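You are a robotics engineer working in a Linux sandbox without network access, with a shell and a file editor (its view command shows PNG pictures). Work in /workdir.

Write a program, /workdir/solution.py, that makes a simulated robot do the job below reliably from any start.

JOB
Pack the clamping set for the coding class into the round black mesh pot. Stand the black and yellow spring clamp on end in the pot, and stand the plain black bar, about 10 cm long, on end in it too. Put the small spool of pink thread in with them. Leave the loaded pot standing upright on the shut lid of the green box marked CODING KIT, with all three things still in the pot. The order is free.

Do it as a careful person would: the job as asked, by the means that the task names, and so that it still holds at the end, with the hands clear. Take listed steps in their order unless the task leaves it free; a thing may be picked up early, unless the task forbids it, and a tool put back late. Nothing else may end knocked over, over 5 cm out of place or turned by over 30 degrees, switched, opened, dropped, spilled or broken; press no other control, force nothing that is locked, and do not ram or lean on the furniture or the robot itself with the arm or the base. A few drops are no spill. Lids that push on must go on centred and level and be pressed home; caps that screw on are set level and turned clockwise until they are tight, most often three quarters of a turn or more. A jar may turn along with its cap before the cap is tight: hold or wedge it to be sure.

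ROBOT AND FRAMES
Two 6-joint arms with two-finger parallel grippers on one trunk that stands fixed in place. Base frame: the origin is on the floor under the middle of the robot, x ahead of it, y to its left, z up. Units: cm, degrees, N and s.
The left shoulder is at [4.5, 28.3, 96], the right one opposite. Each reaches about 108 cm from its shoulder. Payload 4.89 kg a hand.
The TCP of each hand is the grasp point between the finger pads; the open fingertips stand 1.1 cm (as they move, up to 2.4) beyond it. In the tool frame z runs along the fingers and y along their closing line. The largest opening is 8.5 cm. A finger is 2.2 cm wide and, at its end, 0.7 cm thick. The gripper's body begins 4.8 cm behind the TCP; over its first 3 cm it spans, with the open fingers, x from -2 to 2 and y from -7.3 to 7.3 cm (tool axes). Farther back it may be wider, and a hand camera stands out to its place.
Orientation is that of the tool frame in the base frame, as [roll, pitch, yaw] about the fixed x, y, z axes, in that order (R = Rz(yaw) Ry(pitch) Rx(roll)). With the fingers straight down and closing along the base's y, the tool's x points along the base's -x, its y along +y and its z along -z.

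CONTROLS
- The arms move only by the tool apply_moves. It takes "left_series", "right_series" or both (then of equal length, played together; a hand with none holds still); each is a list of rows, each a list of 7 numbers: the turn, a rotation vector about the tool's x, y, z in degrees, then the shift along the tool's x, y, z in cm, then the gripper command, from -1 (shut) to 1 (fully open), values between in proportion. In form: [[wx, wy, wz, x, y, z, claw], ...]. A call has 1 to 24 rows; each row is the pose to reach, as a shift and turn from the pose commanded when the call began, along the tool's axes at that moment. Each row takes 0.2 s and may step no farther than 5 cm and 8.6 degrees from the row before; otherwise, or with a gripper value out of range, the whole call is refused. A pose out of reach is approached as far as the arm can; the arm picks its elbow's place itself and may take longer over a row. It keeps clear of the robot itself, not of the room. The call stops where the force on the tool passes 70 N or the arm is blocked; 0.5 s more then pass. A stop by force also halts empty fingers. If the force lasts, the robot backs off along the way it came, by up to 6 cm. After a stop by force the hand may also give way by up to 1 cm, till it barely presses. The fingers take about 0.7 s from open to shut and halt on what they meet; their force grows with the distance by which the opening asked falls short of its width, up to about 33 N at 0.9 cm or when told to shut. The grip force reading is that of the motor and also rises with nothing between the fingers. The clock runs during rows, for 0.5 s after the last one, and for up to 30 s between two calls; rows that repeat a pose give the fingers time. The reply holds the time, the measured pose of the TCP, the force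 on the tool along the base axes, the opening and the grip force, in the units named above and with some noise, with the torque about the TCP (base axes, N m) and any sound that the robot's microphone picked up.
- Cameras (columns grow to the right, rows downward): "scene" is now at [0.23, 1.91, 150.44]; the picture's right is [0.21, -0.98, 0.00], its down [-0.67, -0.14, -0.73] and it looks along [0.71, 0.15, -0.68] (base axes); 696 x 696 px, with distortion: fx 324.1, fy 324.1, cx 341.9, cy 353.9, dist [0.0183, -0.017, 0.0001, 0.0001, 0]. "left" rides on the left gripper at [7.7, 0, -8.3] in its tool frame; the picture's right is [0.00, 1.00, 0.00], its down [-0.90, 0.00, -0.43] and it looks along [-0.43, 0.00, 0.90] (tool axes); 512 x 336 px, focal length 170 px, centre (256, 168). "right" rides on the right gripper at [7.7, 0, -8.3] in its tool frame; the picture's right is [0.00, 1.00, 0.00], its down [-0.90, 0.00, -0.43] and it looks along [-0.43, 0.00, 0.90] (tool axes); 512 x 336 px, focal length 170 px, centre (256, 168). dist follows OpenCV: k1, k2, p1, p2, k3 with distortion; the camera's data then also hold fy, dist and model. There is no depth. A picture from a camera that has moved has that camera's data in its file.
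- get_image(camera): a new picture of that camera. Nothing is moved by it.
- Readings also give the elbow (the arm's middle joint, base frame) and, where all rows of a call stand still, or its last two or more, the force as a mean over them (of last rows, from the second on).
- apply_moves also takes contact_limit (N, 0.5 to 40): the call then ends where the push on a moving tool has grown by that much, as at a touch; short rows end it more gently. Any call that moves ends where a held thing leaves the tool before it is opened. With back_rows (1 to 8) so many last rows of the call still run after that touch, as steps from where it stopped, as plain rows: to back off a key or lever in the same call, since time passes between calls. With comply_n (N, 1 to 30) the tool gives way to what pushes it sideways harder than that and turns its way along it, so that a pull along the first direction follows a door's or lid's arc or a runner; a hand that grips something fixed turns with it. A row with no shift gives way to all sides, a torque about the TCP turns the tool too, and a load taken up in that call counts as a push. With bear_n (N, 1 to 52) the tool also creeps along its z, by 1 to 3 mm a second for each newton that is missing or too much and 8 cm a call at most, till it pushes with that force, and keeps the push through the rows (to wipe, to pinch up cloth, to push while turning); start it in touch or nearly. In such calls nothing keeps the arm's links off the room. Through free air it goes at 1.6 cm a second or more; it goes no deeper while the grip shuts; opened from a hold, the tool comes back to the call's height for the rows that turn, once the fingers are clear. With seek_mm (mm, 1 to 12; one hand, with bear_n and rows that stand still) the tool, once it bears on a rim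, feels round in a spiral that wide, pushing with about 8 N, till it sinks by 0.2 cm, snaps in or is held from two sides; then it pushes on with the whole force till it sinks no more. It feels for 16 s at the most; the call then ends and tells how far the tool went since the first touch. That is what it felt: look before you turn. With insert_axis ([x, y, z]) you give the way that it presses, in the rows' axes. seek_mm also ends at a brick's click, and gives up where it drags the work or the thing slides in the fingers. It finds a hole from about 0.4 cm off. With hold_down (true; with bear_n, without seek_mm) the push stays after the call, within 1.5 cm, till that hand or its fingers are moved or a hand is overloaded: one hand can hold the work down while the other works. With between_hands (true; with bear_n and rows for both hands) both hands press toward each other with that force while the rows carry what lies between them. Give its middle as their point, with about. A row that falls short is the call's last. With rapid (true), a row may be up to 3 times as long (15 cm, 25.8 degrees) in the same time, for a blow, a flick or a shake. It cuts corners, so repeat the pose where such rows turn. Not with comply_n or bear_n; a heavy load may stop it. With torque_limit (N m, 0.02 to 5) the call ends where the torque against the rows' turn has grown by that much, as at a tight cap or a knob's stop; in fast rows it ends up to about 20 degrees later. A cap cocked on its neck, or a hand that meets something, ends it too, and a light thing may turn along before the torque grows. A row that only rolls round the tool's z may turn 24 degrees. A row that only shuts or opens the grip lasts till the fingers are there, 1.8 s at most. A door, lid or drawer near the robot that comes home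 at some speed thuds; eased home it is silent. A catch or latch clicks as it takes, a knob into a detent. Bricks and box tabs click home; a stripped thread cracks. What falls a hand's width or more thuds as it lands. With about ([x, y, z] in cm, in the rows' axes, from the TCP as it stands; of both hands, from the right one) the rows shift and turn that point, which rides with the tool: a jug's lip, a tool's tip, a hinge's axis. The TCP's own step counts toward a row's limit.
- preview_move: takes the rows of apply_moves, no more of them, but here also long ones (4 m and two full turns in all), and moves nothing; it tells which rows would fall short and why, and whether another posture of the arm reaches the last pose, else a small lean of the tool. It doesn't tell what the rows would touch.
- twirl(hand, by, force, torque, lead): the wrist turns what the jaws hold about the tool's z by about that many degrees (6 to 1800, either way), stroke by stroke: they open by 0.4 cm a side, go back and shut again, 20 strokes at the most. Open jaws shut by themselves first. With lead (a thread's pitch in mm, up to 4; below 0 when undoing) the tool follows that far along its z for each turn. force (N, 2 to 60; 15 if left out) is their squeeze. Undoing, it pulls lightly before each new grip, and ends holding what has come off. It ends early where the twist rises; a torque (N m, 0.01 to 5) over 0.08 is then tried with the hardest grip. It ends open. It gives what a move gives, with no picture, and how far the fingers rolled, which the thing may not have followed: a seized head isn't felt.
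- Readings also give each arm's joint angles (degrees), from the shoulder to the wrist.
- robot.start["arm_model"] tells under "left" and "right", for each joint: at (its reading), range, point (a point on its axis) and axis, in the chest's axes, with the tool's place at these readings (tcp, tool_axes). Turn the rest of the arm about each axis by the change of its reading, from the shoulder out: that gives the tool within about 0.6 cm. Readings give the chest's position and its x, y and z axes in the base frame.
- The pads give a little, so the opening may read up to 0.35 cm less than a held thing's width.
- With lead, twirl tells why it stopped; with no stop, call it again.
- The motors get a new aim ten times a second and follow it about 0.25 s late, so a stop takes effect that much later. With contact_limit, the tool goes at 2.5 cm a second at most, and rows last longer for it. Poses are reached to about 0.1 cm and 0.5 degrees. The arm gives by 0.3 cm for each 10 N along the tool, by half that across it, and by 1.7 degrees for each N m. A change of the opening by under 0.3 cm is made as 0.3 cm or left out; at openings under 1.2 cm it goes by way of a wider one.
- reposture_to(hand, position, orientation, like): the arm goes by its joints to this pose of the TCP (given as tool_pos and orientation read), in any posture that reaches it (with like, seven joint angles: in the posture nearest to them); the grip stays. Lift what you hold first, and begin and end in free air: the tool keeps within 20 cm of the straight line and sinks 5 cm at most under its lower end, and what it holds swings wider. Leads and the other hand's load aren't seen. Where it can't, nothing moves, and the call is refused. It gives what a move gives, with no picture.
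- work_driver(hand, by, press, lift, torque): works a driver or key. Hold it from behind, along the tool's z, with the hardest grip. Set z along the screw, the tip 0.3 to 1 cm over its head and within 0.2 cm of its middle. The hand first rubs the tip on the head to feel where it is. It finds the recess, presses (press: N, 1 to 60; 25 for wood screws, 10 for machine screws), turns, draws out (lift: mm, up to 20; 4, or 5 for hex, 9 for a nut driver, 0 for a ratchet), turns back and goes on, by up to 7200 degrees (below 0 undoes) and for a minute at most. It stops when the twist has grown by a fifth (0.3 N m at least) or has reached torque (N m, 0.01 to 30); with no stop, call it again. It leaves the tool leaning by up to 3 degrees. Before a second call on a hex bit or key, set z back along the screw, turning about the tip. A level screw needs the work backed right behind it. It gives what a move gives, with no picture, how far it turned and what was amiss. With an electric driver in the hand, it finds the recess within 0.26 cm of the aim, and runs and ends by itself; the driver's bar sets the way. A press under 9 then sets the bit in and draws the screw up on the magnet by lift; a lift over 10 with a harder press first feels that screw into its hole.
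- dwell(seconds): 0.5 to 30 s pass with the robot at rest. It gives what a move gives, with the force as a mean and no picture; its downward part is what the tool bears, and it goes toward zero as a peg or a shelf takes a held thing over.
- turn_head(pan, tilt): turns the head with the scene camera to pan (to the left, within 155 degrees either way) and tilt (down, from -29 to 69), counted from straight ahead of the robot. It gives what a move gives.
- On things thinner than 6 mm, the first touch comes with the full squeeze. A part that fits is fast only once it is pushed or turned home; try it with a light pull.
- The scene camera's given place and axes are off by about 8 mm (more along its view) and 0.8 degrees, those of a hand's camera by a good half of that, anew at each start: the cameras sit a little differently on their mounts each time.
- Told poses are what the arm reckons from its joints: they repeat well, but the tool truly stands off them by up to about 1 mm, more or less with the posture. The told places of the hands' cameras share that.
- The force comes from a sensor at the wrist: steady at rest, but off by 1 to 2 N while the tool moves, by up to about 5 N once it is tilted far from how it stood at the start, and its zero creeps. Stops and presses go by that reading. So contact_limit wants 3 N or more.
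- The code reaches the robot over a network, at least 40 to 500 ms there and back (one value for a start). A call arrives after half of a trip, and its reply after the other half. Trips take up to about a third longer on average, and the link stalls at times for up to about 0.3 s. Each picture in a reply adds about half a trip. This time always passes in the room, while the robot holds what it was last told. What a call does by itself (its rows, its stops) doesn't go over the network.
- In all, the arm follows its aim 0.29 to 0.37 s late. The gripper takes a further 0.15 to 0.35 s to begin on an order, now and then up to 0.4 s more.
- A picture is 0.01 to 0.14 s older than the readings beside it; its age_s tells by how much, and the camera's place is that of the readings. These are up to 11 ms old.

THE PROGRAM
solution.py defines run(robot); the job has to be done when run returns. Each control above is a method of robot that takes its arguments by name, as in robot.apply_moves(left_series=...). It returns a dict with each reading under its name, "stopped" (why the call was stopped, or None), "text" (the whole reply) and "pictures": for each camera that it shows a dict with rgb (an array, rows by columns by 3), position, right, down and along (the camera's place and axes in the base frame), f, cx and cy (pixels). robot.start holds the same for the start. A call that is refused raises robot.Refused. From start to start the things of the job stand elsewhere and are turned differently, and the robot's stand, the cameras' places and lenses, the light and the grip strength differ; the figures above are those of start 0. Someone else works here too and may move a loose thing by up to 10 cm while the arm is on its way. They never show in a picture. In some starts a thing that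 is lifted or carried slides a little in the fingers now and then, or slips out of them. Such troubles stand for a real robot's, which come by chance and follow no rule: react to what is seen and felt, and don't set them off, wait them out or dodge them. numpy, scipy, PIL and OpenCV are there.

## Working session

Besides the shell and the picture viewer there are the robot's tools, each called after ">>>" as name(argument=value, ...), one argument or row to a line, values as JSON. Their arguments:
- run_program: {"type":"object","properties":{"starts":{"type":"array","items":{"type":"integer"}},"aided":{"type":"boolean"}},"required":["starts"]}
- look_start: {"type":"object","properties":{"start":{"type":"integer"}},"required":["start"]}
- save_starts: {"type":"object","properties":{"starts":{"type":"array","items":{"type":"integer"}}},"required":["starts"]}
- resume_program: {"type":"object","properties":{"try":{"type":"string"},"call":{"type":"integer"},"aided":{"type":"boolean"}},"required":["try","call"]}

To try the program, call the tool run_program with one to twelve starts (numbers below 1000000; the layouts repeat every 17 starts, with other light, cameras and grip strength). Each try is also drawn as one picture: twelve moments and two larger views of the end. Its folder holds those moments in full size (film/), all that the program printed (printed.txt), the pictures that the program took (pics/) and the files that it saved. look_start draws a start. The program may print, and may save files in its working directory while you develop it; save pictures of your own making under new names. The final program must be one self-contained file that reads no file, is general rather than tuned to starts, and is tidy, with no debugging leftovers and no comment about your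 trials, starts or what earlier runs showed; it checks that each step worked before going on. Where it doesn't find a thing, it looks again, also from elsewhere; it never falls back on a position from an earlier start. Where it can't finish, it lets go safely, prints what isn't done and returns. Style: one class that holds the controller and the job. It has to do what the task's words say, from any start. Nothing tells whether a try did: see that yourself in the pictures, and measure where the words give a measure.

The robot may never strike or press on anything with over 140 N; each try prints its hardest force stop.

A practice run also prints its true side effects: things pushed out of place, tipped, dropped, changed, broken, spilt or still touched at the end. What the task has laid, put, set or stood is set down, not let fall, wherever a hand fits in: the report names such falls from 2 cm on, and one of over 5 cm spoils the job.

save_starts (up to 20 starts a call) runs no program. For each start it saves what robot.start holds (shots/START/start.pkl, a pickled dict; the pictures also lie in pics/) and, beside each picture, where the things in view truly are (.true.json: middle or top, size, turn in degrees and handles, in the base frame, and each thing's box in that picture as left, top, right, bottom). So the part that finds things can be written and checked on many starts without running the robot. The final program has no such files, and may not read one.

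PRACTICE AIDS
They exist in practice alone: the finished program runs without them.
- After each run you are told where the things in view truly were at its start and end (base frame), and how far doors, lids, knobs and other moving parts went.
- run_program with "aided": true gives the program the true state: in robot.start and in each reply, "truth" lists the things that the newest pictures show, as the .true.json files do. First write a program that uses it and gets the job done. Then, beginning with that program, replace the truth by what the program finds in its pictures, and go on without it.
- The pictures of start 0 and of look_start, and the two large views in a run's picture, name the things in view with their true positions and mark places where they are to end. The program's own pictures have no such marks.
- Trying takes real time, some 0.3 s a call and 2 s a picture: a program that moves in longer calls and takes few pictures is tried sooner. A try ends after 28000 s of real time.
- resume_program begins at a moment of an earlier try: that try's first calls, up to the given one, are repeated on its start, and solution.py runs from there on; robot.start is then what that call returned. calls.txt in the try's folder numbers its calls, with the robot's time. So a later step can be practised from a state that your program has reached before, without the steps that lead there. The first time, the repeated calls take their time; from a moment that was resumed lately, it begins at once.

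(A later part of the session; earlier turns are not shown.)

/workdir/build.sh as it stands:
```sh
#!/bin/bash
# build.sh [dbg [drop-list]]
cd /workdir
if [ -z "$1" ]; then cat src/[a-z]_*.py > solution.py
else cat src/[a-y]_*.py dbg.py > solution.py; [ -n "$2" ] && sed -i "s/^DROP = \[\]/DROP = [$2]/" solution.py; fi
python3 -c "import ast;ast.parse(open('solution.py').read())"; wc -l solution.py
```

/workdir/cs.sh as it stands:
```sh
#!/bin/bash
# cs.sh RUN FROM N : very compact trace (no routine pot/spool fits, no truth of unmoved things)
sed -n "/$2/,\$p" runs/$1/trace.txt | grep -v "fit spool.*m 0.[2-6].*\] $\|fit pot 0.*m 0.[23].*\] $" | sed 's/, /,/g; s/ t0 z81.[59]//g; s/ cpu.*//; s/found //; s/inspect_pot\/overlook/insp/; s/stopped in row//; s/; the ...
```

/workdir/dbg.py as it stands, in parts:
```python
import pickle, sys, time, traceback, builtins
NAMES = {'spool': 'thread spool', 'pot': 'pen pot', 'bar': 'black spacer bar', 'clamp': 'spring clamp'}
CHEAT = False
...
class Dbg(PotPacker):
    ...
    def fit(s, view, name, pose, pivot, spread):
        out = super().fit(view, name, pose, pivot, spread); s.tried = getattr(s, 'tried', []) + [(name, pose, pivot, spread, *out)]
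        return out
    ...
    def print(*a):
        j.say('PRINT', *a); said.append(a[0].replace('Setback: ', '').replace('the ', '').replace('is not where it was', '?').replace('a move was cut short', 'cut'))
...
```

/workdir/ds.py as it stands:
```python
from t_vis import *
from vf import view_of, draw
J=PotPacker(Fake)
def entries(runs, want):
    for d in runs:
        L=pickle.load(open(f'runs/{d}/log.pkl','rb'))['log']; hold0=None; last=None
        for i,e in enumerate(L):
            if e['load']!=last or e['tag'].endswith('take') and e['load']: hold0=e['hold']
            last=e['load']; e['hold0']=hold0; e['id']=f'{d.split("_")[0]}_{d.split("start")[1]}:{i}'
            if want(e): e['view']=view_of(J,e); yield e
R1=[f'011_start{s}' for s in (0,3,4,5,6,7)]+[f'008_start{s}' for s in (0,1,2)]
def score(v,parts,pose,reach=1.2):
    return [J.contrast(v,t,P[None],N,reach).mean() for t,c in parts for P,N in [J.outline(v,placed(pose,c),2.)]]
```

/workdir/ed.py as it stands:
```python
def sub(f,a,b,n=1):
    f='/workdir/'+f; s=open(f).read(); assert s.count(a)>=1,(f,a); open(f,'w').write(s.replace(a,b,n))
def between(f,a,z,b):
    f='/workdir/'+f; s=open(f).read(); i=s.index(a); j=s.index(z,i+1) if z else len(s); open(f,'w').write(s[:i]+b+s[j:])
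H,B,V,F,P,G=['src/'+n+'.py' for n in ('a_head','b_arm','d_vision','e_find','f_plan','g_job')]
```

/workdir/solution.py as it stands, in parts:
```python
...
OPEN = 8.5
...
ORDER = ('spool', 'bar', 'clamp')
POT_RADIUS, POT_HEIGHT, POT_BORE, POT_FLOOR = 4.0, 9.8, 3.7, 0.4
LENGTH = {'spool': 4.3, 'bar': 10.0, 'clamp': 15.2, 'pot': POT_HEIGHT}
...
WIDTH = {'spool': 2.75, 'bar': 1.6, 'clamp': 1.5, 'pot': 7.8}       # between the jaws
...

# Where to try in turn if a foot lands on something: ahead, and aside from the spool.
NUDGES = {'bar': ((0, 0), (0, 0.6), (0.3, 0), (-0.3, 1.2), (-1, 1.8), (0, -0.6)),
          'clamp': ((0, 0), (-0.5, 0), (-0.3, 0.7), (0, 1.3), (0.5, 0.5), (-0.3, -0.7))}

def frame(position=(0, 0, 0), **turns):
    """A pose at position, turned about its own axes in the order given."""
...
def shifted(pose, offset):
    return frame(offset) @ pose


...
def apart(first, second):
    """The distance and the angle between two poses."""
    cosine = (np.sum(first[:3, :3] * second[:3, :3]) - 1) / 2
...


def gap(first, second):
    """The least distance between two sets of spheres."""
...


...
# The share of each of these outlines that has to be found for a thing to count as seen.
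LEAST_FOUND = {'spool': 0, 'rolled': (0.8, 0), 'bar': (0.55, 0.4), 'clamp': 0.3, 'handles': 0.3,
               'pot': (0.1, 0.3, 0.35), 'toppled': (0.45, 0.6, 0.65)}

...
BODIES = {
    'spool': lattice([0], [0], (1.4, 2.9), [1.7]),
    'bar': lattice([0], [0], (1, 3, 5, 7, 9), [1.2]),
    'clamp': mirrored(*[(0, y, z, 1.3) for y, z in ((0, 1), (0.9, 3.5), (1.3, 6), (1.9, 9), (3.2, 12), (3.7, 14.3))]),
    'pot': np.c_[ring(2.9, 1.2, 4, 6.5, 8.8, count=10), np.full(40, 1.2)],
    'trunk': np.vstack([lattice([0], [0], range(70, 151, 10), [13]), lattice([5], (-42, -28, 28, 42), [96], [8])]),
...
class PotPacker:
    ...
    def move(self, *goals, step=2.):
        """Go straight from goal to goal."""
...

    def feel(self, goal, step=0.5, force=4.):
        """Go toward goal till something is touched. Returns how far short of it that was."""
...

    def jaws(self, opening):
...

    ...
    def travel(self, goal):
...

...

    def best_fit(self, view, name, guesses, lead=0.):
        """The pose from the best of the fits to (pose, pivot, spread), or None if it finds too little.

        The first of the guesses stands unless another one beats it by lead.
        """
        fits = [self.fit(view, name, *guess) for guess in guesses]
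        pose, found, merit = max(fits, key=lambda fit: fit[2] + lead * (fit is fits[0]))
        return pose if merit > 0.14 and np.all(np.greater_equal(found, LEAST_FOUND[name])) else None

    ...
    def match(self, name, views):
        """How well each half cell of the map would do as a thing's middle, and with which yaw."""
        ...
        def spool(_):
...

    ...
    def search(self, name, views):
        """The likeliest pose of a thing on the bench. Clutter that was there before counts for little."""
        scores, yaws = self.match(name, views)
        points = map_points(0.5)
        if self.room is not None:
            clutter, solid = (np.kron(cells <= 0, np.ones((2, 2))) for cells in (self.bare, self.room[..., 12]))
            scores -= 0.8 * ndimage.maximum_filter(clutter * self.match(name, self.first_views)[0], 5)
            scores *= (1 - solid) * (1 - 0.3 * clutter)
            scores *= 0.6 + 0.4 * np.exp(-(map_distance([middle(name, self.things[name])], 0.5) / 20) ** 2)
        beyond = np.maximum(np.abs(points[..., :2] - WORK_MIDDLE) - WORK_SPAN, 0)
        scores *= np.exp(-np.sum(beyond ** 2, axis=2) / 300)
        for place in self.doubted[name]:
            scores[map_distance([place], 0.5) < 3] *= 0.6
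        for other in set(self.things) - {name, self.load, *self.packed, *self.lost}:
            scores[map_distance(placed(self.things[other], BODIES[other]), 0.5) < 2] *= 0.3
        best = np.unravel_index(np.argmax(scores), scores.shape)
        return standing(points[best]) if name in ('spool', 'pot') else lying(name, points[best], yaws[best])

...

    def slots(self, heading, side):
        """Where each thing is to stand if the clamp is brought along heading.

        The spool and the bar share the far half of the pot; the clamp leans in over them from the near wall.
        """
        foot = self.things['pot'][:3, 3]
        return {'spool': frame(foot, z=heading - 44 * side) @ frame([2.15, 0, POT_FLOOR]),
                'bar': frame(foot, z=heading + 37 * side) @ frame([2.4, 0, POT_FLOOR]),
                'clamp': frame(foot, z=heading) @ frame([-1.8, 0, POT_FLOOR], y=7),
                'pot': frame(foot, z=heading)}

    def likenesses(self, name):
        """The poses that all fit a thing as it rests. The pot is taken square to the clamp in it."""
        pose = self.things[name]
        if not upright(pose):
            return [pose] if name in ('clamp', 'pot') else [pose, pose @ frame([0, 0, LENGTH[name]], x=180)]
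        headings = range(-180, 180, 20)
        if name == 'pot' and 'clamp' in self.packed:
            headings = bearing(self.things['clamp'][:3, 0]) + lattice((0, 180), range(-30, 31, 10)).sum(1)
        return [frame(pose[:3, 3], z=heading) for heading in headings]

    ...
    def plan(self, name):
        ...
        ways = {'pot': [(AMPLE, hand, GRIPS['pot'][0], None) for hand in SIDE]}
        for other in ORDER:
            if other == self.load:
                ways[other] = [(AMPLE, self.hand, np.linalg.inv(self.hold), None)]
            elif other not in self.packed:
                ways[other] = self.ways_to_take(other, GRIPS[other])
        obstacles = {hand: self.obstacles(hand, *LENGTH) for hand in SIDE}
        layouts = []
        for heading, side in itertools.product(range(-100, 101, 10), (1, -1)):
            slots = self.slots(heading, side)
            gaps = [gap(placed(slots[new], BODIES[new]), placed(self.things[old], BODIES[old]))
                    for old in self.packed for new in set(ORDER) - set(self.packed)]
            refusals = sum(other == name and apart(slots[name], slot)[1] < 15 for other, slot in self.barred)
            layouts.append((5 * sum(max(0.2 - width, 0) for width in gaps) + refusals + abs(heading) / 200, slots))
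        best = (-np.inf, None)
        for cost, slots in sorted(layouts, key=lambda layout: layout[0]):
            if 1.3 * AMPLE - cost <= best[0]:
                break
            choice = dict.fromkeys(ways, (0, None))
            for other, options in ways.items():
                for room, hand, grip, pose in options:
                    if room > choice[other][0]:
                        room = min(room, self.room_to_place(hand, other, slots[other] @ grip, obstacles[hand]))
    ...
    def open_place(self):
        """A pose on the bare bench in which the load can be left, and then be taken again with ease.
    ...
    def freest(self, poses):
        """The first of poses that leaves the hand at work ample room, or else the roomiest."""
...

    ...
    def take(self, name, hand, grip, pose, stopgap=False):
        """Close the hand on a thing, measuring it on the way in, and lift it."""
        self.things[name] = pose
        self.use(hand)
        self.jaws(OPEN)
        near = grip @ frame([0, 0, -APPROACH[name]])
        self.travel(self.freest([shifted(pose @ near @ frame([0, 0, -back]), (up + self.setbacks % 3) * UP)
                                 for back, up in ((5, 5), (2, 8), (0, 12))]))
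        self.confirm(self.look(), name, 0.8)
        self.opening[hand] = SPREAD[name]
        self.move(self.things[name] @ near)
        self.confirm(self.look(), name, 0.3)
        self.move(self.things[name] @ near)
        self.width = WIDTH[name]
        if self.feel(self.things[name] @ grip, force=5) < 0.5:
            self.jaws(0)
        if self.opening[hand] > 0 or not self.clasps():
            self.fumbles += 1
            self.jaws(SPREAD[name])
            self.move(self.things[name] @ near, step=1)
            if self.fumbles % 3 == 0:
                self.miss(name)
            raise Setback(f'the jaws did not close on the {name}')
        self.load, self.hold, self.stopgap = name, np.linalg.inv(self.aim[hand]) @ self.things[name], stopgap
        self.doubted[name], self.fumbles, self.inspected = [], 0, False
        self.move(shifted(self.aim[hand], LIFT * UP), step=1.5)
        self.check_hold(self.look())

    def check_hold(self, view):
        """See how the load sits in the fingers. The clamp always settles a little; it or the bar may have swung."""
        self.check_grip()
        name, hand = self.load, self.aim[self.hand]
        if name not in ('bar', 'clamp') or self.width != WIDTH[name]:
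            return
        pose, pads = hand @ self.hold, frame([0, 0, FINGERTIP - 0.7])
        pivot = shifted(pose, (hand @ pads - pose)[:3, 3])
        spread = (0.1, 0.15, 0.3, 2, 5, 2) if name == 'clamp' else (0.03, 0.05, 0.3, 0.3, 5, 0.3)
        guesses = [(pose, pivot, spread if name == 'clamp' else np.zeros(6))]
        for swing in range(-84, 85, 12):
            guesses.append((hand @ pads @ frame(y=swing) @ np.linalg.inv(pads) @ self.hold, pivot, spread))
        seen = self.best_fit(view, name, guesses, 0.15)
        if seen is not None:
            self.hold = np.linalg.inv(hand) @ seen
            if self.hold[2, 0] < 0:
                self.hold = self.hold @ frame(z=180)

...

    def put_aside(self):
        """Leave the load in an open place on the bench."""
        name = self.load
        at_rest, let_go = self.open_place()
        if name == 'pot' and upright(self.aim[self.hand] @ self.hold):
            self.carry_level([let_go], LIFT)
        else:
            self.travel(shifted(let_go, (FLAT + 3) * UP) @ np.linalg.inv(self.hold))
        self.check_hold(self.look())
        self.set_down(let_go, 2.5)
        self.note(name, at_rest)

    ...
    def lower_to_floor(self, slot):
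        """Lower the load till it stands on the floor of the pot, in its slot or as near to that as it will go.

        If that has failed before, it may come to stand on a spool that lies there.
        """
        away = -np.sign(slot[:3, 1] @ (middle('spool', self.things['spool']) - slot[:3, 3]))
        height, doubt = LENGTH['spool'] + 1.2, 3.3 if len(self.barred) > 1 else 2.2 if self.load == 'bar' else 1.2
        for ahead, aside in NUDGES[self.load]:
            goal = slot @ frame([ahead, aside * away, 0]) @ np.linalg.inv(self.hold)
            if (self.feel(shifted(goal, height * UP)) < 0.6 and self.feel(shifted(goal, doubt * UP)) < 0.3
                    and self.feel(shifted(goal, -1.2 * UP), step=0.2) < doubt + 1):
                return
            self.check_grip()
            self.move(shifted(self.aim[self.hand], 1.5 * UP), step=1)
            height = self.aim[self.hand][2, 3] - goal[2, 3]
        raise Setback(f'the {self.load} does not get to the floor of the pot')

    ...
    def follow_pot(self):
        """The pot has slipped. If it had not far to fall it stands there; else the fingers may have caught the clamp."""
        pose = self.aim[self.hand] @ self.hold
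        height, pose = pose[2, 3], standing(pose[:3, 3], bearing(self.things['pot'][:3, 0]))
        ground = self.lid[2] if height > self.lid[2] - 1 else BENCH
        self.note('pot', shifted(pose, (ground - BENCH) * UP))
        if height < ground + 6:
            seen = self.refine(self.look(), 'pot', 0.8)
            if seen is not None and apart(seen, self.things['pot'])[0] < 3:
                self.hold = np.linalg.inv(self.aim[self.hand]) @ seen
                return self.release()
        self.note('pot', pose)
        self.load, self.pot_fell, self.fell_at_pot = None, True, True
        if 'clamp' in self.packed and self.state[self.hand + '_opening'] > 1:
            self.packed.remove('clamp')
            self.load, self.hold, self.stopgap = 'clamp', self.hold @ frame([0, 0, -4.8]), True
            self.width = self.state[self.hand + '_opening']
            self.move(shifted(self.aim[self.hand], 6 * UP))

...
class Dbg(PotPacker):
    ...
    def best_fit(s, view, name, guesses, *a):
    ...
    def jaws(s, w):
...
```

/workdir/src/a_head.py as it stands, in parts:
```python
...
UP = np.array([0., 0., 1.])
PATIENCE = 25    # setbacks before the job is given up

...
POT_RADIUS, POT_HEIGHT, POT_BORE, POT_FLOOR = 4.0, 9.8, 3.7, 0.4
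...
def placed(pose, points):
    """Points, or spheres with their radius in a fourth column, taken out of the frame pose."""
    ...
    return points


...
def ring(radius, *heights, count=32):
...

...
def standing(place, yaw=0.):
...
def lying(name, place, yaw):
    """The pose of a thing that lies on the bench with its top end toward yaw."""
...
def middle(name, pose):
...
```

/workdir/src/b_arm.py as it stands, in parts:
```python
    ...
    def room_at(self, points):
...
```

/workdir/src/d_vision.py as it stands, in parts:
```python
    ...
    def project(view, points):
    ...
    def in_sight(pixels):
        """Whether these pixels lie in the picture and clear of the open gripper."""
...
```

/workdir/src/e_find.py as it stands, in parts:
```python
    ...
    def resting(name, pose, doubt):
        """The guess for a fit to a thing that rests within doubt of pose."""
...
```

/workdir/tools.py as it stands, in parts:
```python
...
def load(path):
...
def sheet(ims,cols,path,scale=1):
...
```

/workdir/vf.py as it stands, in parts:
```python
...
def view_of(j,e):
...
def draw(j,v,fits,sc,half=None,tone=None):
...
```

```bash
cd /workdir && ./cs.sh 020_start4 'DROP' 14; echo; ./cs.sh 020_start1 'DROP' 12
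```

```text
 298.2 PRINT DROP pot 12
 298.2 PRINT a move was cut short.
 310.1 PIC 47 put_aside spool:[55.6,16.0,84.0] pot:[54.5,17.9,86.4] bar:[56.4,18.7,86.9] t90 z81.9 clamp:[63.8,41.2,90.6] t3 z89.1
 315.7 STOP left touch short [-0.05,0.09,3.79] F [0.1,1.1,-0.1] op 5.6 z 83.79
 325.7 PIC 48 insp spool:[55.6,16.0,84.0] pot:[54.5,17.9,86.4] bar:[56.4,18.7,86.9] t90 z81.9
 325.7 fit pot 8/13 [0.0,0.56,0.31] m 0.14 moved [0.04,0.76] err [-1.78,-1.9,-0.9] NONE
 325.7 plan clamp left tilt 56.36 slot 0.0
 340.0 PIC 49 take spool:[55.6,16.0,84.0] pot:[54.5,17.9,86.4] bar:[56.4,18.7,86.9] t90 z81.9
 340.0 fit clamp 0/1 [0.0,0.17,0.0] m 0.02 moved [2.32,0.94] err [8.72,-4.67,-9.0] NONE
 340.0 PRINT the clamp is not where it was.
 348.3 PIC 50 insp spool:[55.6,16.0,84.0] pot:[54.5,17.9,86.4] bar:[56.4,18.7,86.9] t90 z81.9
 348.3 fit clamp 2/6 [0.0,0.65] m 0.15 moved [2.7,22.92] err [-3.11,3.67,-15.67] NONE
 367.3 search clamp [44.0,-36.5,82.7] true [46.8,-20.0,122.6] 95
 371.0 PIC 60 seek/overlook spool:[55.6,16.0,84.0] pot:[54.5,17.9,86.4] bar:[56.4,18.7,86.9] t90 z81.9

 307.3 PRINT DROP pot 19
 307.3 PRINT a move was cut short.
 320.2 PIC 55 put_aside spool:[69.6,-12.0,83.3] t89 z81.5 pot:[70.4,-13.6,85.4] t90 z80.7 bar:[71.7,-17.9,83.0] t90 z81.5 clamp:[62.9,22.0,90.2] t3 z88.6
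 325.9 STOP right touch short [-0.31,0.06,3.77] F [0.4,0.7,0.3] op 5.6 z 83.77
 337.4 PIC 56 insp spool:[69.6,-12.0,83.3] t89 z81.5 pot:[70.4,-13.6,85.4] t90 z80.7 bar:[71.7,-17.9,83.0] t90 z81.5
 337.4 fit pot 1/2 [0.0,0.59,0.39] m 0.15 moved [0.71,2.37] err [0.99,0.8,0.1] NONE
 337.4 fit pot 0/1 [0.05,0.0,0.07] m -0.0 moved [1.47,0.0] err [-1.56,8.65,1.0] NONE
 337.4 PRINT the pot is not where it was.
 343.3 PIC 57 insp spool:[69.6,-12.0,83.3] t89 z81.5 pot:[70.4,-13.6,85.4] t90 z80.7 bar:[71.7,-17.9,83.0] t90 z81.5
 343.3 fit pot 0/1 [0.06,0.0,0.03] m -0.01 moved [2.67,0.21] err [1.49,8.35,0.1] NONE
 343.3 fit pot 0/1 [0.02,0.0,0.02] m -0.01 moved [1.6,0.0] err [-1.74,8.62,1.0] NONE
 343.3 PRINT the pot is not where it was.
```

```bash
cd /workdir && cat > t_g.py <<'E'
from ds import *
for e in entries(sys.argv[1:],lambda e:e['load']=='clamp' and e['opening']>4 and 'spring clamp' in e['truth']):
    T=e['truth']['spring clamp']; print(e['id'],e['tag'],'op',e['opening'],'clamp in tool',np.round(placed(np.linalg.inv(e['aim']),T['centre']),1),'thought',np.round(middle('clamp',e['hold']),1),T['tilt'],np.round(T['size'],1))
E
python3 t_g.py 020_start{1,3,4,6} 016_start{14,15,16} 017_start{0,9} | grep put_aside; python3 - <<'E'
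from ds import *
o=[]
for d,i in (('020_start4',47),('020_start4',48),('020_start1',55),('020_start1',56)):
    e=pickle.load(open(f'runs/{d}/log.pkl','rb'))['log'][i]; o.append((255*(e['pic']['rgb'][:,:,::-1]/255.)**.6).astype(np.uint8))
sheet(o,2,'v/a.png')
E
```

```text
020_1:55 put_aside op 5.6 clamp in tool [ 4.8 -2.   3.3] thought [4.3 0.  2.4] 3 [15.2  4.3  2.3]
020_3:82 put_aside op 5.57 clamp in tool [ 4.5 -2.1  3.2] thought [ 4.3 -0.   2.4] 18 [15.2  4.3  2.3]
020_3:93 put_aside op 5.59 clamp in tool [ 5.  -1.6  2.9] thought [ 4.3 -0.   2.4] 6 [15.2  4.3  2.3]
020_4:47 put_aside op 5.6 clamp in tool [ 5.  -1.9  3. ] thought [ 4.3 -0.   2.4] 3 [15.2  4.3  2.3]
020_6:68 put_aside op 5.53 clamp in tool [ 4.2 -1.9  2. ] thought [4.3 0.  2.4] 6 [15.2  4.3  2.3]
016_14:70 put_aside op 5.6 clamp in tool [ 4.7 -1.8  2.4] thought [4.3 0.  2.4] 3 [15.2  4.3  2.3]
016_15:65 put_aside op 5.57 clamp in tool [ 3.8 -1.8  3.4] thought [ 4.3 -0.   2.4] 4 [15.2  4.3  2.3]
016_16:64 put_aside op 5.6 clamp in tool [ 4.2 -1.7  2.9] thought [ 4.3 -0.   2.4] 8 [15.2  4.3  2.3]
017_9:42 put_aside op 5.55 clamp in tool [ 4.5 -1.9  2.1] thought [ 4.3 -0.   2.4] 4 [15.2  4.3  2.3]
```

View /workdir/v/a.png

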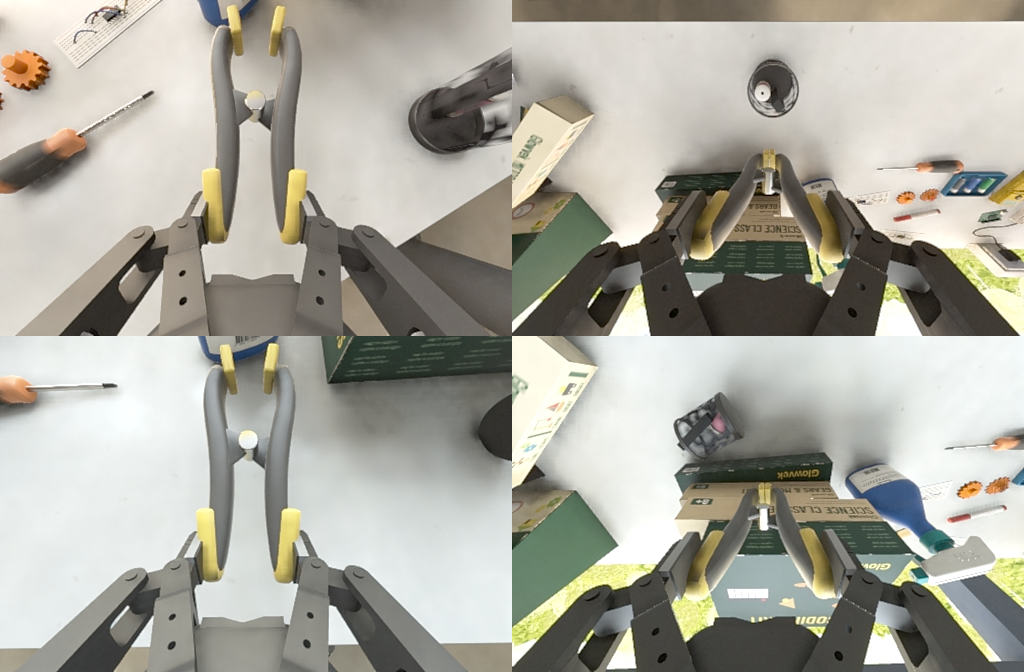

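```bash
cd /workdir && ./cs.sh 020_start1 'search pot' 22 's/ spool:.*//'; echo; grep -n "PRINT\|search" runs/020_start12/trace.txt | cut -c1-100 | head -12; ./cs.sh 020_start12 'DROP' 200 's/spool:[^p]*pot:\[[^]]*\]//' | grep -A16 -m1 "left the tool"
```

```text
 40.5 search pot [70.0,-3.5,86.4] true [69.4,-3.4,86.4] 0
 40.5 search clamp [57.5,44.0,82.7] true [60.0,44.7,82.7] 2
 40.5 search spool [52.0,-19.0,83.65] true [52.0,-18.7,83.6] 0
 40.5 search bar [65.5,-20.0,82.4] true [65.5,-20.0,82.4] 0
 40.5 survey lid [90.59,0.54,107.0] true [92.0,1.3,103.4] mount [0.04,-0.4,0.09] [0.56,0.24,-0.34]
 49.2 PIC 17 insp pot:[69.4,-3.4,86.4]
 49.2 plan spool right tilt 16.0 slot -56.0
 60.3 PIC 18 take pot:[69.4,-3.4,86.4]
 60.3 fit spool 0/12 [0.48,0.8] m 0.51 moved [0.4,2.6] err [-0.38,-0.08,-0.7] NONE
 63.3 PIC 19 take pot:[69.4,-3.4,86.4]
 63.3 fit spool 0/1 [0.0,0.0,0.0] m -0.0 moved [0.01,0.0] err [-0.09,5.93,0.05] NONE
 63.3 fit spool 0/12 [0.0,0.0] m 0.0 moved [0.0,0.0] err [-0.08,5.94,-0.7] NONE
 63.3 PRINT the spool is not where it was.
 71.2 PIC 20 insp pot:[69.4,-3.4,86.4]
 71.2 fit spool 17/22 [0.0,0.17,0.0] m 0.01 moved [0.82,0.57] err [15.35,24.44,-0.3] NONE
 92.0 search spool [52.5,-28.0,83.65] true [52.2,-27.9,83.6] 0
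 96.1 PIC 30 seek/overlook pot:[69.4,-3.4,86.4]
 96.1 fit spool 0/12 [0.04,0.29] m 0.06 moved [0.89,0.01] err [-0.59,-0.2,-0.7] NONE
 96.1 plan spool right tilt 16.0 slot -56.0
 101.1 PIC 31 take pot:[69.4,-3.4,86.4]
 101.1 fit spool 0/12 [0.48,0.8] m 0.48 moved [0.5,2.27] err [-0.35,-0.08,-0.7] NONE
 104.3 PIC 32 take pot:[69.4,-3.4,86.4]

1:  44.7 search pot [58.5, -6.5, 86.4] true [58.0, -6.3, 86.4] 0
2:  44.7 search clamp [60.0, 13.0, 82.7] true [58.6, 14.6, 82.7] 2
3:  44.7 search spool [73.5, -2.0, 83.65] true [72.9, -2.1, 83.6] 0
4:  44.7 search bar [77.5, -17.5, 82.4] true [77.4, -18.2, 82.4] 0
18:  86.4 PRINT DROP spool 22
19:  86.4 PRINT Setback: a move was cut short.
23: 113.2 search spool [75.5, 12.5, 83.65] true [76.2, 12.4, 82.9] 90
27: 116.6 PRINT Setback: the spool is off its place.
74: 266.1 PRINT Setback: a move was cut short.
78: 293.2 search bar [77.0, -18.5, 82.4] true [77.6, -18.6, 82.4] 0
86: 309.7 PRINT Setback: the bar is not where it was.
90: 344.7 search bar [81.5, -19.5, 82.4] true [77.6, -18.6, 82.4] 0
 266.1 STOP right 19 the held thing left the tool short [1.99,-0.42,-1.14] F [-0.4,-0.4,0.6] op 0.0 z 104.36 heard: thud
 266.1 PRINT a move was cut short.
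 271.0 PIC 49 insp 
 293.2 search bar [77.0,-18.5,82.4] true [77.6,-18.6,82.4] 0
 298.5 PIC 59 seek/overlook 
 298.5 fit bar 0/1 [0.96,0.67] m 0.44 moved [0.55,2.67] err [-0.08,0.03,0.0] 
 298.5 plan bar right tilt 46.0 slot 37.0
 307.1 PIC 60 take 
 307.1 fit bar 0/1 [0.91,0.45] m 0.36 moved [0.31,0.03] err [0.2,-0.1,0.0] 
 309.7 PIC 61 take 
 309.7 fit bar 0/1 [0.79,0.24] m 0.26 moved [0.13,0.23] err [0.07,-0.08,0.0] NONE
 309.7 PRINT the bar is not where it was.
 322.2 PIC 62 insp 
 344.7 search bar [81.5,-19.5,82.4] true [77.6,-18.6,82.4] 0
 349.8 PIC 72 seek/overlook 
 349.8 fit bar 0/1 [0.5,0.67] m 0.23 moved [0.59,5.21] err [3.15,-1.26,-0.0] NONE
 349.8 PRINT the bar is not where it was.
```

```bash
cd /workdir && grep -A100 "DROP" runs/020_start1/trace.txt | grep -A24 "search pot" | sed 's/, /,/g; s/ spool:.*//; s/found //; s/inspect_pot\/overlook/insp/; s/  */ /g' | cut -c1-110 | head -26; python3 vf.py 4 020_start12 x2.2,68 60 61 020_start1 56:0 70:0
```

```text
 372.8 search pot [73.5,-19.0,86.4] true [70.4,-13.6,85.4] 90
 377.6 PIC 68 insp
 377.6 fit pot 3/13 [0.69,0.42,0.71] m 0.26 moved [0.16,0.89] err [0.05,-0.19,0.1] NONE
 377.6 fit pot 1/2 [0.38,0.28,0.35] m 0.17 moved [0.12,0.0] err [21.84,-10.2,1.0] NONE
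 377.6 PRINT Setback: the pot is not where it was.
 387.2 PIC 69 insp
 387.2 fit pot 9/10 [0.18,0.81,0.75] m 0.24 moved [0.02,0.36] err [0.13,-0.27,0.1] NONE
 387.2 fit pot 0/1 [0.31,0.21,0.35] m 0.11 moved [0.92,0.0] err [3.19,-4.48,1.0] NONE
 387.2 PRINT Setback: the pot is not where it was.
 395.9 PIC 70 insp
 395.9 fit pot 2/13 [0.54,0.67,0.53] m 0.33 moved [0.15,2.19] err [14.41,-13.02,0.1] NONE
 395.9 fit pot 1/2 [0.15,0.55,0.48] m 0.2 moved [0.02,0.0] err [17.2,-19.84,1.0] 
 395.9 PRINT Setback: the pot is off its place.
 405.4 PIC 71 insp
 405.4 fit pot 12/13 [0.6,0.7,0.52] m 0.33 moved [0.06,0.06] err [28.86,-27.52,0.1] NONE
 405.4 fit pot 1/2 [0.19,0.57,0.48] m 0.21 moved [0.38,0.0] err [38.49,-26.67,1.0] 
 405.4 PRINT Setback: the pot is off its place.
 416.8 PRINT Setback: the pot is not where it was.
 434.0 search pot [68.5,-11.0,86.4] true [70.4,-13.6,85.4] 90
 436.6 PIC 81 insp
 436.6 fit pot 3/8 [0.42,0.44,0.63] m 0.22 moved [0.24,2.09] err [0.0,0.02,0.1] NONE
 436.6 fit pot 0/1 [0.33,0.23,0.29] m 0.1 moved [1.45,0.0] err [-1.05,1.42,1.0] NONE
 436.6 PRINT Setback: the pot is not where it was.
 443.7 PIC 82 insp
 443.7 fit pot 5/10 [0.52,0.35,0.67] m 0.2 moved [0.19,1.17] err [-0.14,0.08,0.1] NONE
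 443.7 fit pot 0/1 [0.46,0.11,0.3] m 0.09 moved [2.26,0.0] err [-0.84,0.61,1.0] NONE
```

View /workdir/v/a.png

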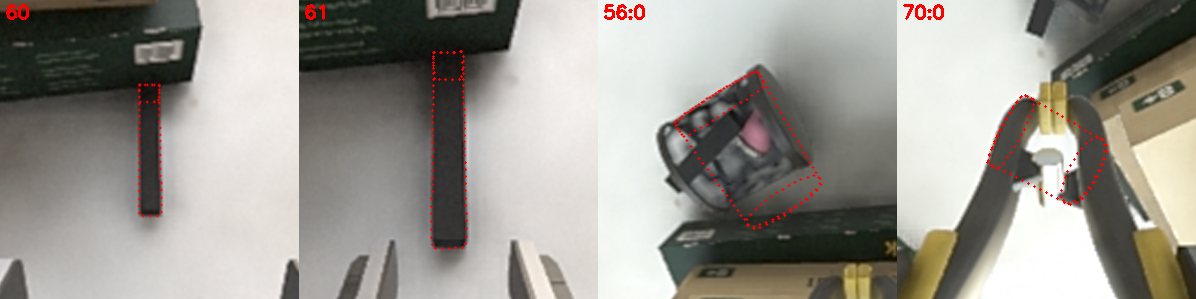

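```bash
cd /workdir && cat > t_tp.py <<'E'
from ds import *
for d in sys.argv[1:]:
    D=pickle.load(open(f'runs/{d}/log.pkl','rb')); L=D['log']; J.room=D['room'].astype(float); n=0
    K=[i for i,e in enumerate(L) if e['load']=='pot']
    for i,e in enumerate(L):
        if not K or i<=K[0] or e['tag']!='inspect_pot/overlook' or 'pen pot' not in e['truth'] or e['load']=='pot': continue
        T=e['truth']['pen pot']; place=middle('pot',e['things']['pot'])
        if np.linalg.norm(place[:2]-T['centre'][:2])>9 or T['centre'][2]>88 or (T['tilt']<30 and n>1) or n>3: continue
        v=view_of(J,e); n+=1; o=[]
        for name,poses in (('toppled',[lying('pot',place,y) for y in range(0,360,30)]),('pot',[standing(place)])):
            R=[J.fit(v,name,*J.resting('pot',p,6))[0] for p in poses]; R=poses[:1]+[p for p in R if J.room_at(middle('pot',p)+8*UP)>3]
            p,f,m=max([J.fit(v,name,*J.resting('pot',p,.8)) for p in R],key=lambda x:x[2])
            o.append(f"{np.round(f,2).tolist()} {m:.2f} e{np.linalg.norm(middle('pot',p)[:2]-T['centre'][:2]):.1f}")
        print(d[1:3]+d[9:],i,'t',T['tilt'],e['load'] or '',*o,flush=True)
E
(python3 t_tp.py 014_start6 015_start13 016_start{1,14,15,16} > k1.txt 2>&1 &); python3 t_tp.py 017_start{1,9} 020_start{1,3,4,6} > k2.txt 2>&1; sleep 5; cat k1.txt k2.txt | sed 's/, /,/g; s/0\././g' | sort -k4,4n
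```

```text
146 117 t 0  [.93,.0,.21] .18 e9.8 [.71,.89,.87] .28 e.1
146 130 t 0  [.95,.0,.2] .18 e9.9 [.74,.91,.89] .27 e.1
1513 82 t 0  [.22,.31,.31] .17 e6.6 [.61,.73,.67] .24 e.3
1513 83 t 0  [.15,.36,.36] .17 e6.5 [.58,.73,.59] .24 e.3
161 58 t 0  [.08,.44,.3] .07 e2.5 [.73,.58,.71] .23 e.2
161 59 t 0  [.08,.45,.3] .16 e1.2 [.59,.61,.69] .22 e.2
1614 71 t 0  [.63,.13,.37] .14 e.2 [.8,.81,.89] .34 e.1
1614 75 t 0 clamp [.43,.39,.33] .20 e5.9 [.53,.57,.69] .30 e.1
1615 66 t 0  [.46,.1,.39] .11 e.4 [.71,.76,.64] .27 e.1
203 83 t 0  [.42,.2,.2] .13 e4.2 [.91,.8,.84] .27 e.1
203 87 t 0 clamp [.41,.45,.31] .25 e13.2 [.67,.73,.9] .34 e.1
146 149 t 90  [.62,.72,.93] .28 e.2 [.29,.31,.4] .09 e1.1
146 150 t 90  [.65,.76,.96] .26 e.4 [.26,.26,.26] .07 e1.7
171 58 t 90 clamp [.32,.78,.71] .24 e.3 [.42,.16,.41] .12 e.2
171 59 t 90 clamp [.4,.53,.32] .19 e7.5 [.56,.06,.37] .19 e1.3
171 69 t 90 clamp [.36,.82,.71] .24 e.3 [.3,.27,.29] .09 e5.9
171 70 t 90 clamp [.38,.78,.69] .26 e.3 [.43,.21,.36] .13 e.6
201 68 t 90  [.69,.42,.71] .26 e.2 [.35,.28,.37] .17 e24.1
201 69 t 90  [.18,.81,.75] .24 e.3 [.28,.21,.31] .11 e5.5
201 70 t 90  [.54,.67,.53] .33 e19.4 [.15,.55,.48] .19 e26.3
201 81 t 90  [.42,.44,.63] .22 e.0 [.35,.23,.29] .10 e1.7
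```

```bash
cd /workdir && ./cs.sh 020_start6 'DROP' 60 's/spool:\[[^]]*\]//' | grep -v "fit" | head -24; python3 - <<'E'
from ds import *
o=[]
for e in entries(['020_start6','020_start3','020_start4','016_start14','016_start15','016_start16','015_start13'],lambda e:e['tag']=='inspect_pot/overlook' and e['load'] is None and 'bar' in e['packed'] and 'clamp' not in e['packed']):
    T=e['truth']; 
    if 'pen pot' not in T or 'black spacer bar' not in T: continue
    key=(e['id'].split(':')[0],T['black spacer bar']['tilt']//5)
    if key in [k for k,_ in o]: continue
    v=e['view']; c=J.project(v,np.array(T['pen pot']['centre']))
    im=cv2.getRectSubPix((255*(v['rgb'][:,:,::-1]/255.)**.55).astype(np.uint8),(66,66),tuple(map(float,c))); im=cv2.resize(im,None,fx=3,fy=3,interpolation=2)
    cv2.putText(im,f"{e['id']} {T['black spacer bar']['tilt']}",(2,12),0,.45,(0,0,255),1); o.append((key,im))
sheet([i for _,i in o][:12],6,'v/a.png')
E
```

```text
 386.8 PRINT DROP pot 12
 386.8 PRINT a move was cut short.
 396.6 PIC 68 put_aside  pot:[74.8,4.0,86.4] bar:[75.0,4.0,86.5] t88 z81.9 clamp:[63.2,28.5,91.0] t6 z89.1
 402.7 STOP left touch short [-0.08,-0.04,3.77] F [-1.5,-0.6,0.7] op 5.53 z 83.77
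 410.8 PIC 69 insp  pot:[74.8,4.0,86.4] bar:[75.0,4.0,86.5] t88 z81.9
 410.8 PRINT the pot is not where it was.
 417.2 PIC 70 insp  pot:[74.8,4.0,86.4] bar:[75.0,4.0,86.5] t88 z81.9
 417.2 PRINT the pot is off its place.
 422.5 PIC 71 insp  pot:[74.8,4.0,86.4] bar:[75.0,4.0,86.5] t88 z81.9
 422.5 plan clamp left tilt 56.36 slot 70.0
 431.3 PIC 72 take  pot:[74.8,4.0,86.4] bar:[75.0,4.0,86.5] t88 z81.9
 434.0 PIC 73 take  pot:[74.8,4.0,86.4] bar:[75.0,4.0,86.5] t88 z81.9
 440.0 grip 1.48 35.7
 444.1 PIC 74 take  pot:[74.8,4.0,86.4] bar:[75.0,4.0,86.5] t88 z81.9 clamp:[64.1,29.1,96.8] t1 z95.4
 452.1 PIC 75 insp  pot:[74.8,4.0,86.4] bar:[75.0,4.0,86.5] t88 z81.9 clamp:[74.0,9.2,98.9] t48 z92.3
 454.4 plan clamp left tilt 53.25 slot 70.0
 461.7 PIC 76 insert/present  pot:[74.8,4.0,86.4] bar:[75.0,4.0,86.5] t88 z81.9 clamp:[76.7,2.9,100.9] t82 z93.2
 469.6 STOP left touch short [0.06,0.07,0.67] F [-1.7,-0.4,1.9] op 1.48 z 104.79
 469.6 PRINT the clamp has caught on the rim.
 476.4 PIC 77 insp  pot:[74.8,4.0,86.4] bar:[75.0,4.0,86.5] t88 z81.9 clamp:[74.1,9.3,98.9] t47 z92.3
 478.9 plan clamp left tilt 54.06 slot 70.0
 486.8 PIC 78 insert/present  pot:[74.8,4.0,86.4] bar:[75.0,4.0,86.5] t88 z81.9 clamp:[76.7,3.4,100.5] t84 z92.8
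 497.8 STOP left touch short [0.06,0.19,0.85] F [-1.1,-0.1,1.6] op 1.44 z 102.47
 503.4 STOP left touch short [-0.03,0.02,3.34] F [-1.2,-0.5,0.3] op 1.44 z 102.82
```

View /workdir/v/a.png

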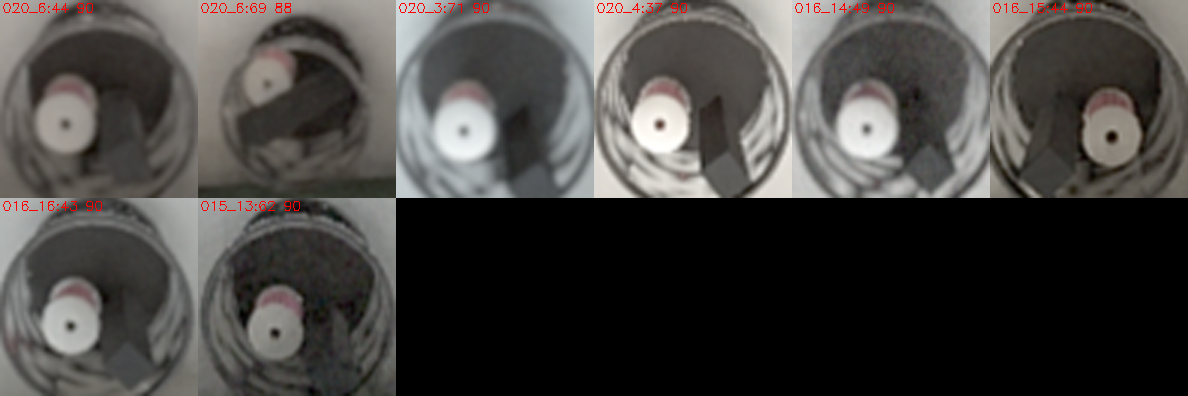

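```bash
cd /workdir && cat > t_pr.py <<'E'
import pickle,glob,numpy as np,collections
R=collections.defaultdict(list)
for f in sorted(glob.glob('runs/01[5-9]*/log.pkl')+glob.glob('runs/020*/log.pkl')):
    L=pickle.load(open(f,'rb'))['log']
    for i,e in enumerate(L):
        if e['load'] in('spool','bar','clamp') and e['tag'] in('insert/present','inspect_pot/overlook') and 'pen pot' in e['truth'] and e['truth']['pen pot']['tilt']<5 and e['opening']<4:
            F=[x for x in e['fits'] if x[0]=='pot']
            R[e['tag'][-8:],e['load']].append((np.linalg.norm(F[-1][4][:2,3]-e['truth']['pen pot']['centre'][:2]),F[-1][6],*F[-1][5]) if F else None)
for k,v in sorted(R.items()):
    a=np.array([x for x in v if x]); print(k,len(v),len(a),'err',np.round(np.percentile(a[:,0],[50,90,100]),2),'min',np.round(a[:,1:].min(0),2),'p10',np.round(np.percentile(a[:,1:],10,axis=0),2))
E
python3 t_pr.py
```

```text
Traceback (most recent call last):
  File "/workdir/t_pr.py", line 10, in <module>
    a=np.array([x for x in v if x]); print(k,len(v),len(a),'err',np.round(np.percentile(a[:,0],[50,90,100]),2),'min',np.round(a[:,1:].min(0),2),'p10',np.round(np.percentile(a[:,1:],10,axis=0),2))
                                                                                        ~^^^^^
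IndexError: too many indices for array: array is 1-dimensional, but 2 were indexed
```

```bash
cd /workdir && cat > t_pr.py <<'E'
from ds import *
import collections
R=collections.defaultdict(list); o=[]
runs=[f[5:-8] for f in sorted(glob.glob('runs/01[5-7]*/log.pkl')+glob.glob('runs/020*/log.pkl'))]; seen=set()
for e in entries(runs,lambda e:e['load'] and e['tag']=='insert/present' and 'pen pot' in e['truth']):
    k=(e['id'].split(':')[0],e['load'])
    if k in seen: continue
    seen.add(k); v=e['view']; c=np.array(e['truth']['pen pot']['centre'])
    share=J.in_sight(J.project(v,e['things']['pot'][:3,3]+ring(POT_RADIUS,0,POT_HEIGHT))).mean()
    p,f,m=J.fit(v,'pot',*J.resting('pot',standing(c+[.3,-.3,0]),.6))
    p2,f2,m2=J.fit(v,'pot',*J.resting('pot',standing(c+[4,-4,0]),.6))
    R[e['load']].append((np.linalg.norm(p[:2,3]-c[:2]),np.linalg.norm(e['things']['pot'][:2,3]-c[:2]),share,m,*f,m2))
    if len(R[e['load']])<3: o.append(cv2.resize(draw(J,v,[('pot',p)],1),None,fx=.78,fy=.78))
for k,v in R.items(): a=np.array(v); print(k,len(a),'err,olderr,share,m,found,mfalse'); print(np.round(np.percentile(a,[0,10,50,90,100],axis=0),2))
sheet(o,3,'v/a.png')
E
python3 t_pr.py
```

```text
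spool 17 err,olderr,share,m,found,mfalse
[[0.02 0.01 1.   0.16 0.01 0.77 0.61 0.01]
 [0.04 0.05 1.   0.18 0.15 0.8  0.68 0.02]
 [0.15 0.17 1.   0.32 0.7  0.86 0.9  0.05]
 [0.24 0.32 1.   0.42 0.82 0.93 0.94 0.09]
 [0.45 0.34 1.   0.5  0.87 0.95 0.94 0.1 ]]
bar 15 err,olderr,share,m,found,mfalse
[[ 0.02  0.02  0.36  0.07  0.17  0.06  0.36 -0.02]
 [ 0.04  0.04  0.37  0.08  0.24  0.18  0.41  0.  ]
 [ 0.25  0.11  0.72  0.15  0.54  0.46  0.59  0.03]
 [ 0.69  0.25  0.81  0.29  0.83  0.57  0.68  0.06]
 [ 1.78  0.36  0.92  0.33  0.87  0.58  0.7   0.07]]
clamp 15 err,olderr,share,m,found,mfalse
[[0.06 0.02 0.27 0.07 0.11 0.07 0.27 0.02]
 [0.11 0.04 0.56 0.08 0.28 0.34 0.33 0.02]
 [0.21 0.11 0.7  0.23 0.7  0.41 0.63 0.05]
 [0.58 0.32 0.72 0.33 0.77 0.48 0.7  0.08]
 [0.87 0.4  0.81 0.35 0.83 0.51 0.74 0.11]]
```

View /workdir/v/a.png

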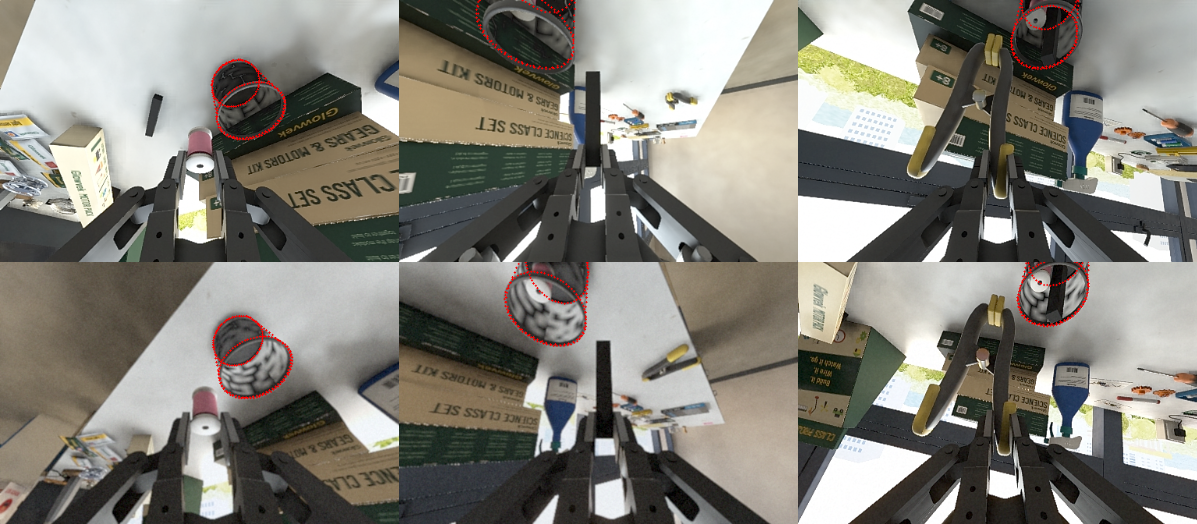

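```bash
cd /workdir && cat > e1.py <<'E'
from ed import *
# spool: no detour
sub(G,"        self.doubted[name], self.fumbles, self.inspected = [], 0, False\n","        self.doubted[name], self.fumbles = [], 0\n        self.inspected &= name == 'spool'    # that is small enough to leave the pot in view later on\n")
# peaks only
sub(V,"        scores, yaws = self.match(name, views)\n","        scores, yaws = self.match(name, views)\n        scores *= scores == ndimage.maximum_filter(scores, 11)\n")
# thresholds
sub(H,"'bar': (0.55, 0.4)","'bar': (0.55, 0.15)")
sub(H,"'toppled': (0.45, 0.6, 0.65)","'toppled': (0.15, 0.35, 0.55)")
sub(V,"def best_fit(self, view, name, guesses, lead=0.):","def best_fit(self, view, name, guesses, lead=0., least=0.):")
sub(V,"        return pose if merit > 0.14 and np.all(np.greater_equal(found, LEAST_FOUND[name])) else None","        return pose if merit > 0.14 and np.all(found >= np.maximum(LEAST_FOUND[name], least)) else None")
sub(G,"self.best_fit(view, name, guesses, 0.15)","self.best_fit(view, name, guesses, 0.15, 0.45)")
# far wall
between(P,"    def slots(","    def likenesses",'''    def slots(self, heading, side, wall):
        """Where each thing is to stand if the clamp is brought along heading.

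        The spool and the bar share the far half of the pot; the clamp leans in over them from the near
        wall (-1), or else, if things have shifted in the pot, from the far one (1).
        """
        foot = self.things['pot'][:3, 3]
        return {'spool': frame(foot, z=heading - 44 * side) @ frame([2.15, 0, POT_FLOOR]),
                'bar': frame(foot, z=heading + 37 * side) @ frame([2.4, 0, POT_FLOOR]),
                'clamp': frame(foot, z=heading) @ frame([1.8 * wall, 0, POT_FLOOR], y=-7 * wall),
                'pot': frame(foot, z=heading)}

''')
between(P,"        for heading, side in itertools","        best = (-np.inf",'''        sides, walls = ([1], (-1, 1)) if name == 'clamp' else ((1, -1), [-1])
        for heading, side, wall in itertools.product(range(-100, 101, 10), sides, walls):
            slots = self.slots(heading, side, wall)
            gaps = [gap(placed(slots[new], BODIES[new]), placed(self.things[old], BODIES[old]))
                    for old in self.packed for new in set(ORDER) - set(self.packed)]
            crowding = sum(max(0.2 - width, 0) for width in gaps)
            refusals = sum(other == name and apart(slots[name], slot)[0] < 0.9 for other, slot in self.barred)
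            layouts.append((5 * crowding + 2 * refusals + (wall > 0) + abs(heading) / 200, slots))
''')
sub(G,"        height, doubt = LENGTH","        outward = np.sign(slot[:3, 0] @ (slot - self.things['pot'])[:3, 3])\n        height, doubt = LENGTH")
sub(G,"        for ahead, aside in NUDGES[self.load]:\n            goal = slot @ frame([ahead, aside * away, 0])","        for out, aside in NUDGES[self.load]:\n            goal = slot @ frame([out * outward, aside * away, 0])")
sub(H,"ahead, and aside from the spool.","out toward the wall, and aside from the spool.")
sub(H,"((0, 0), (-0.5, 0), (-0.3, 0.7), (0, 1.3), (0.5, 0.5), (-0.3, -0.7))","((0, 0), (0.5, 0), (0.3, 0.7), (0, 1.3), (-0.5, 0.5), (0.3, -0.7))")
# pot fall
sub(G,"        self.load, self.pot_fell, self.fell_at_pot = None, True, True\n","        self.load, self.pot_fell, self.fell_at_pot = None, True, True\n        if 'bar' in self.packed:\n            self.things['bar'] = pose    # it may now lean any way\n")
sub(G,"self.hold @ frame([0, 0, -4.8]), True","self.hold @ frame([0, 0, -4.3]), True")
sub(G,'''    def put_aside(self):
        """Leave the load in an open place on the bench."""
        name = self.load
        at_rest, let_go = self.open_place()
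''','''    def shorten_hold(self, place):
        """The clamp was caught across its handles, which open wider than the jaws do.

        Stand it on its nose, and slide the jaws down to where it is narrower.
        """
        grip = np.linalg.inv(self.hold)
        above = self.freest([shifted(standing(place, yaw), 9 * UP) @ grip for yaw in (0, 30, -30, 60, -60, 90, -90)])
        goal = shifted(above, -9 * UP)
        self.travel(above)
        self.move(shifted(goal, 3.5 * UP), step=1)
        if self.feel(goal, step=0.2) > 0.3:
            self.jaws(OPEN - 0.4)
            self.feel(goal, step=0.2, force=30)
            self.jaws(0)
        self.move(above, step=1.5)

    def put_aside(self):
        """Leave the load in an open place on the bench."""
        name = self.load
        at_rest, let_go = self.open_place()
        if self.width != WIDTH[name]:
            self.shorten_hold(middle(name, at_rest))
''')
E
python3 e1.py;  ./build.sh dbg "('pot',12),('pot',19),('pot',26),('pot',12),('pot',19)"; sed -i 's/^PATIENCE = 25/PATIENCE = 12/' solution.py; grep -n "DROP\|PIC 4[5-7]" runs/020_start4/trace.txt | cut -c1-60; tail -3 runs/020_start4/calls.txt | cut -c1-100
```

```text
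1365 solution.py
86: 279.1 PIC 45 shelve/take spool:[55.5, 15.3, 84.0] t0 z81
88: 281.8 PIC 46 shelve/take spool:[55.5, 15.3, 84.0] t0 z81
92: 298.2 PRINT DROP pot 12
94: 310.1 PIC 47 put_aside spool:[55.6, 16.0, 84.0] t0 z81.9
436 693.7 s get_image
437 694.9 s apply_moves
438 697.6 s apply_moves
```

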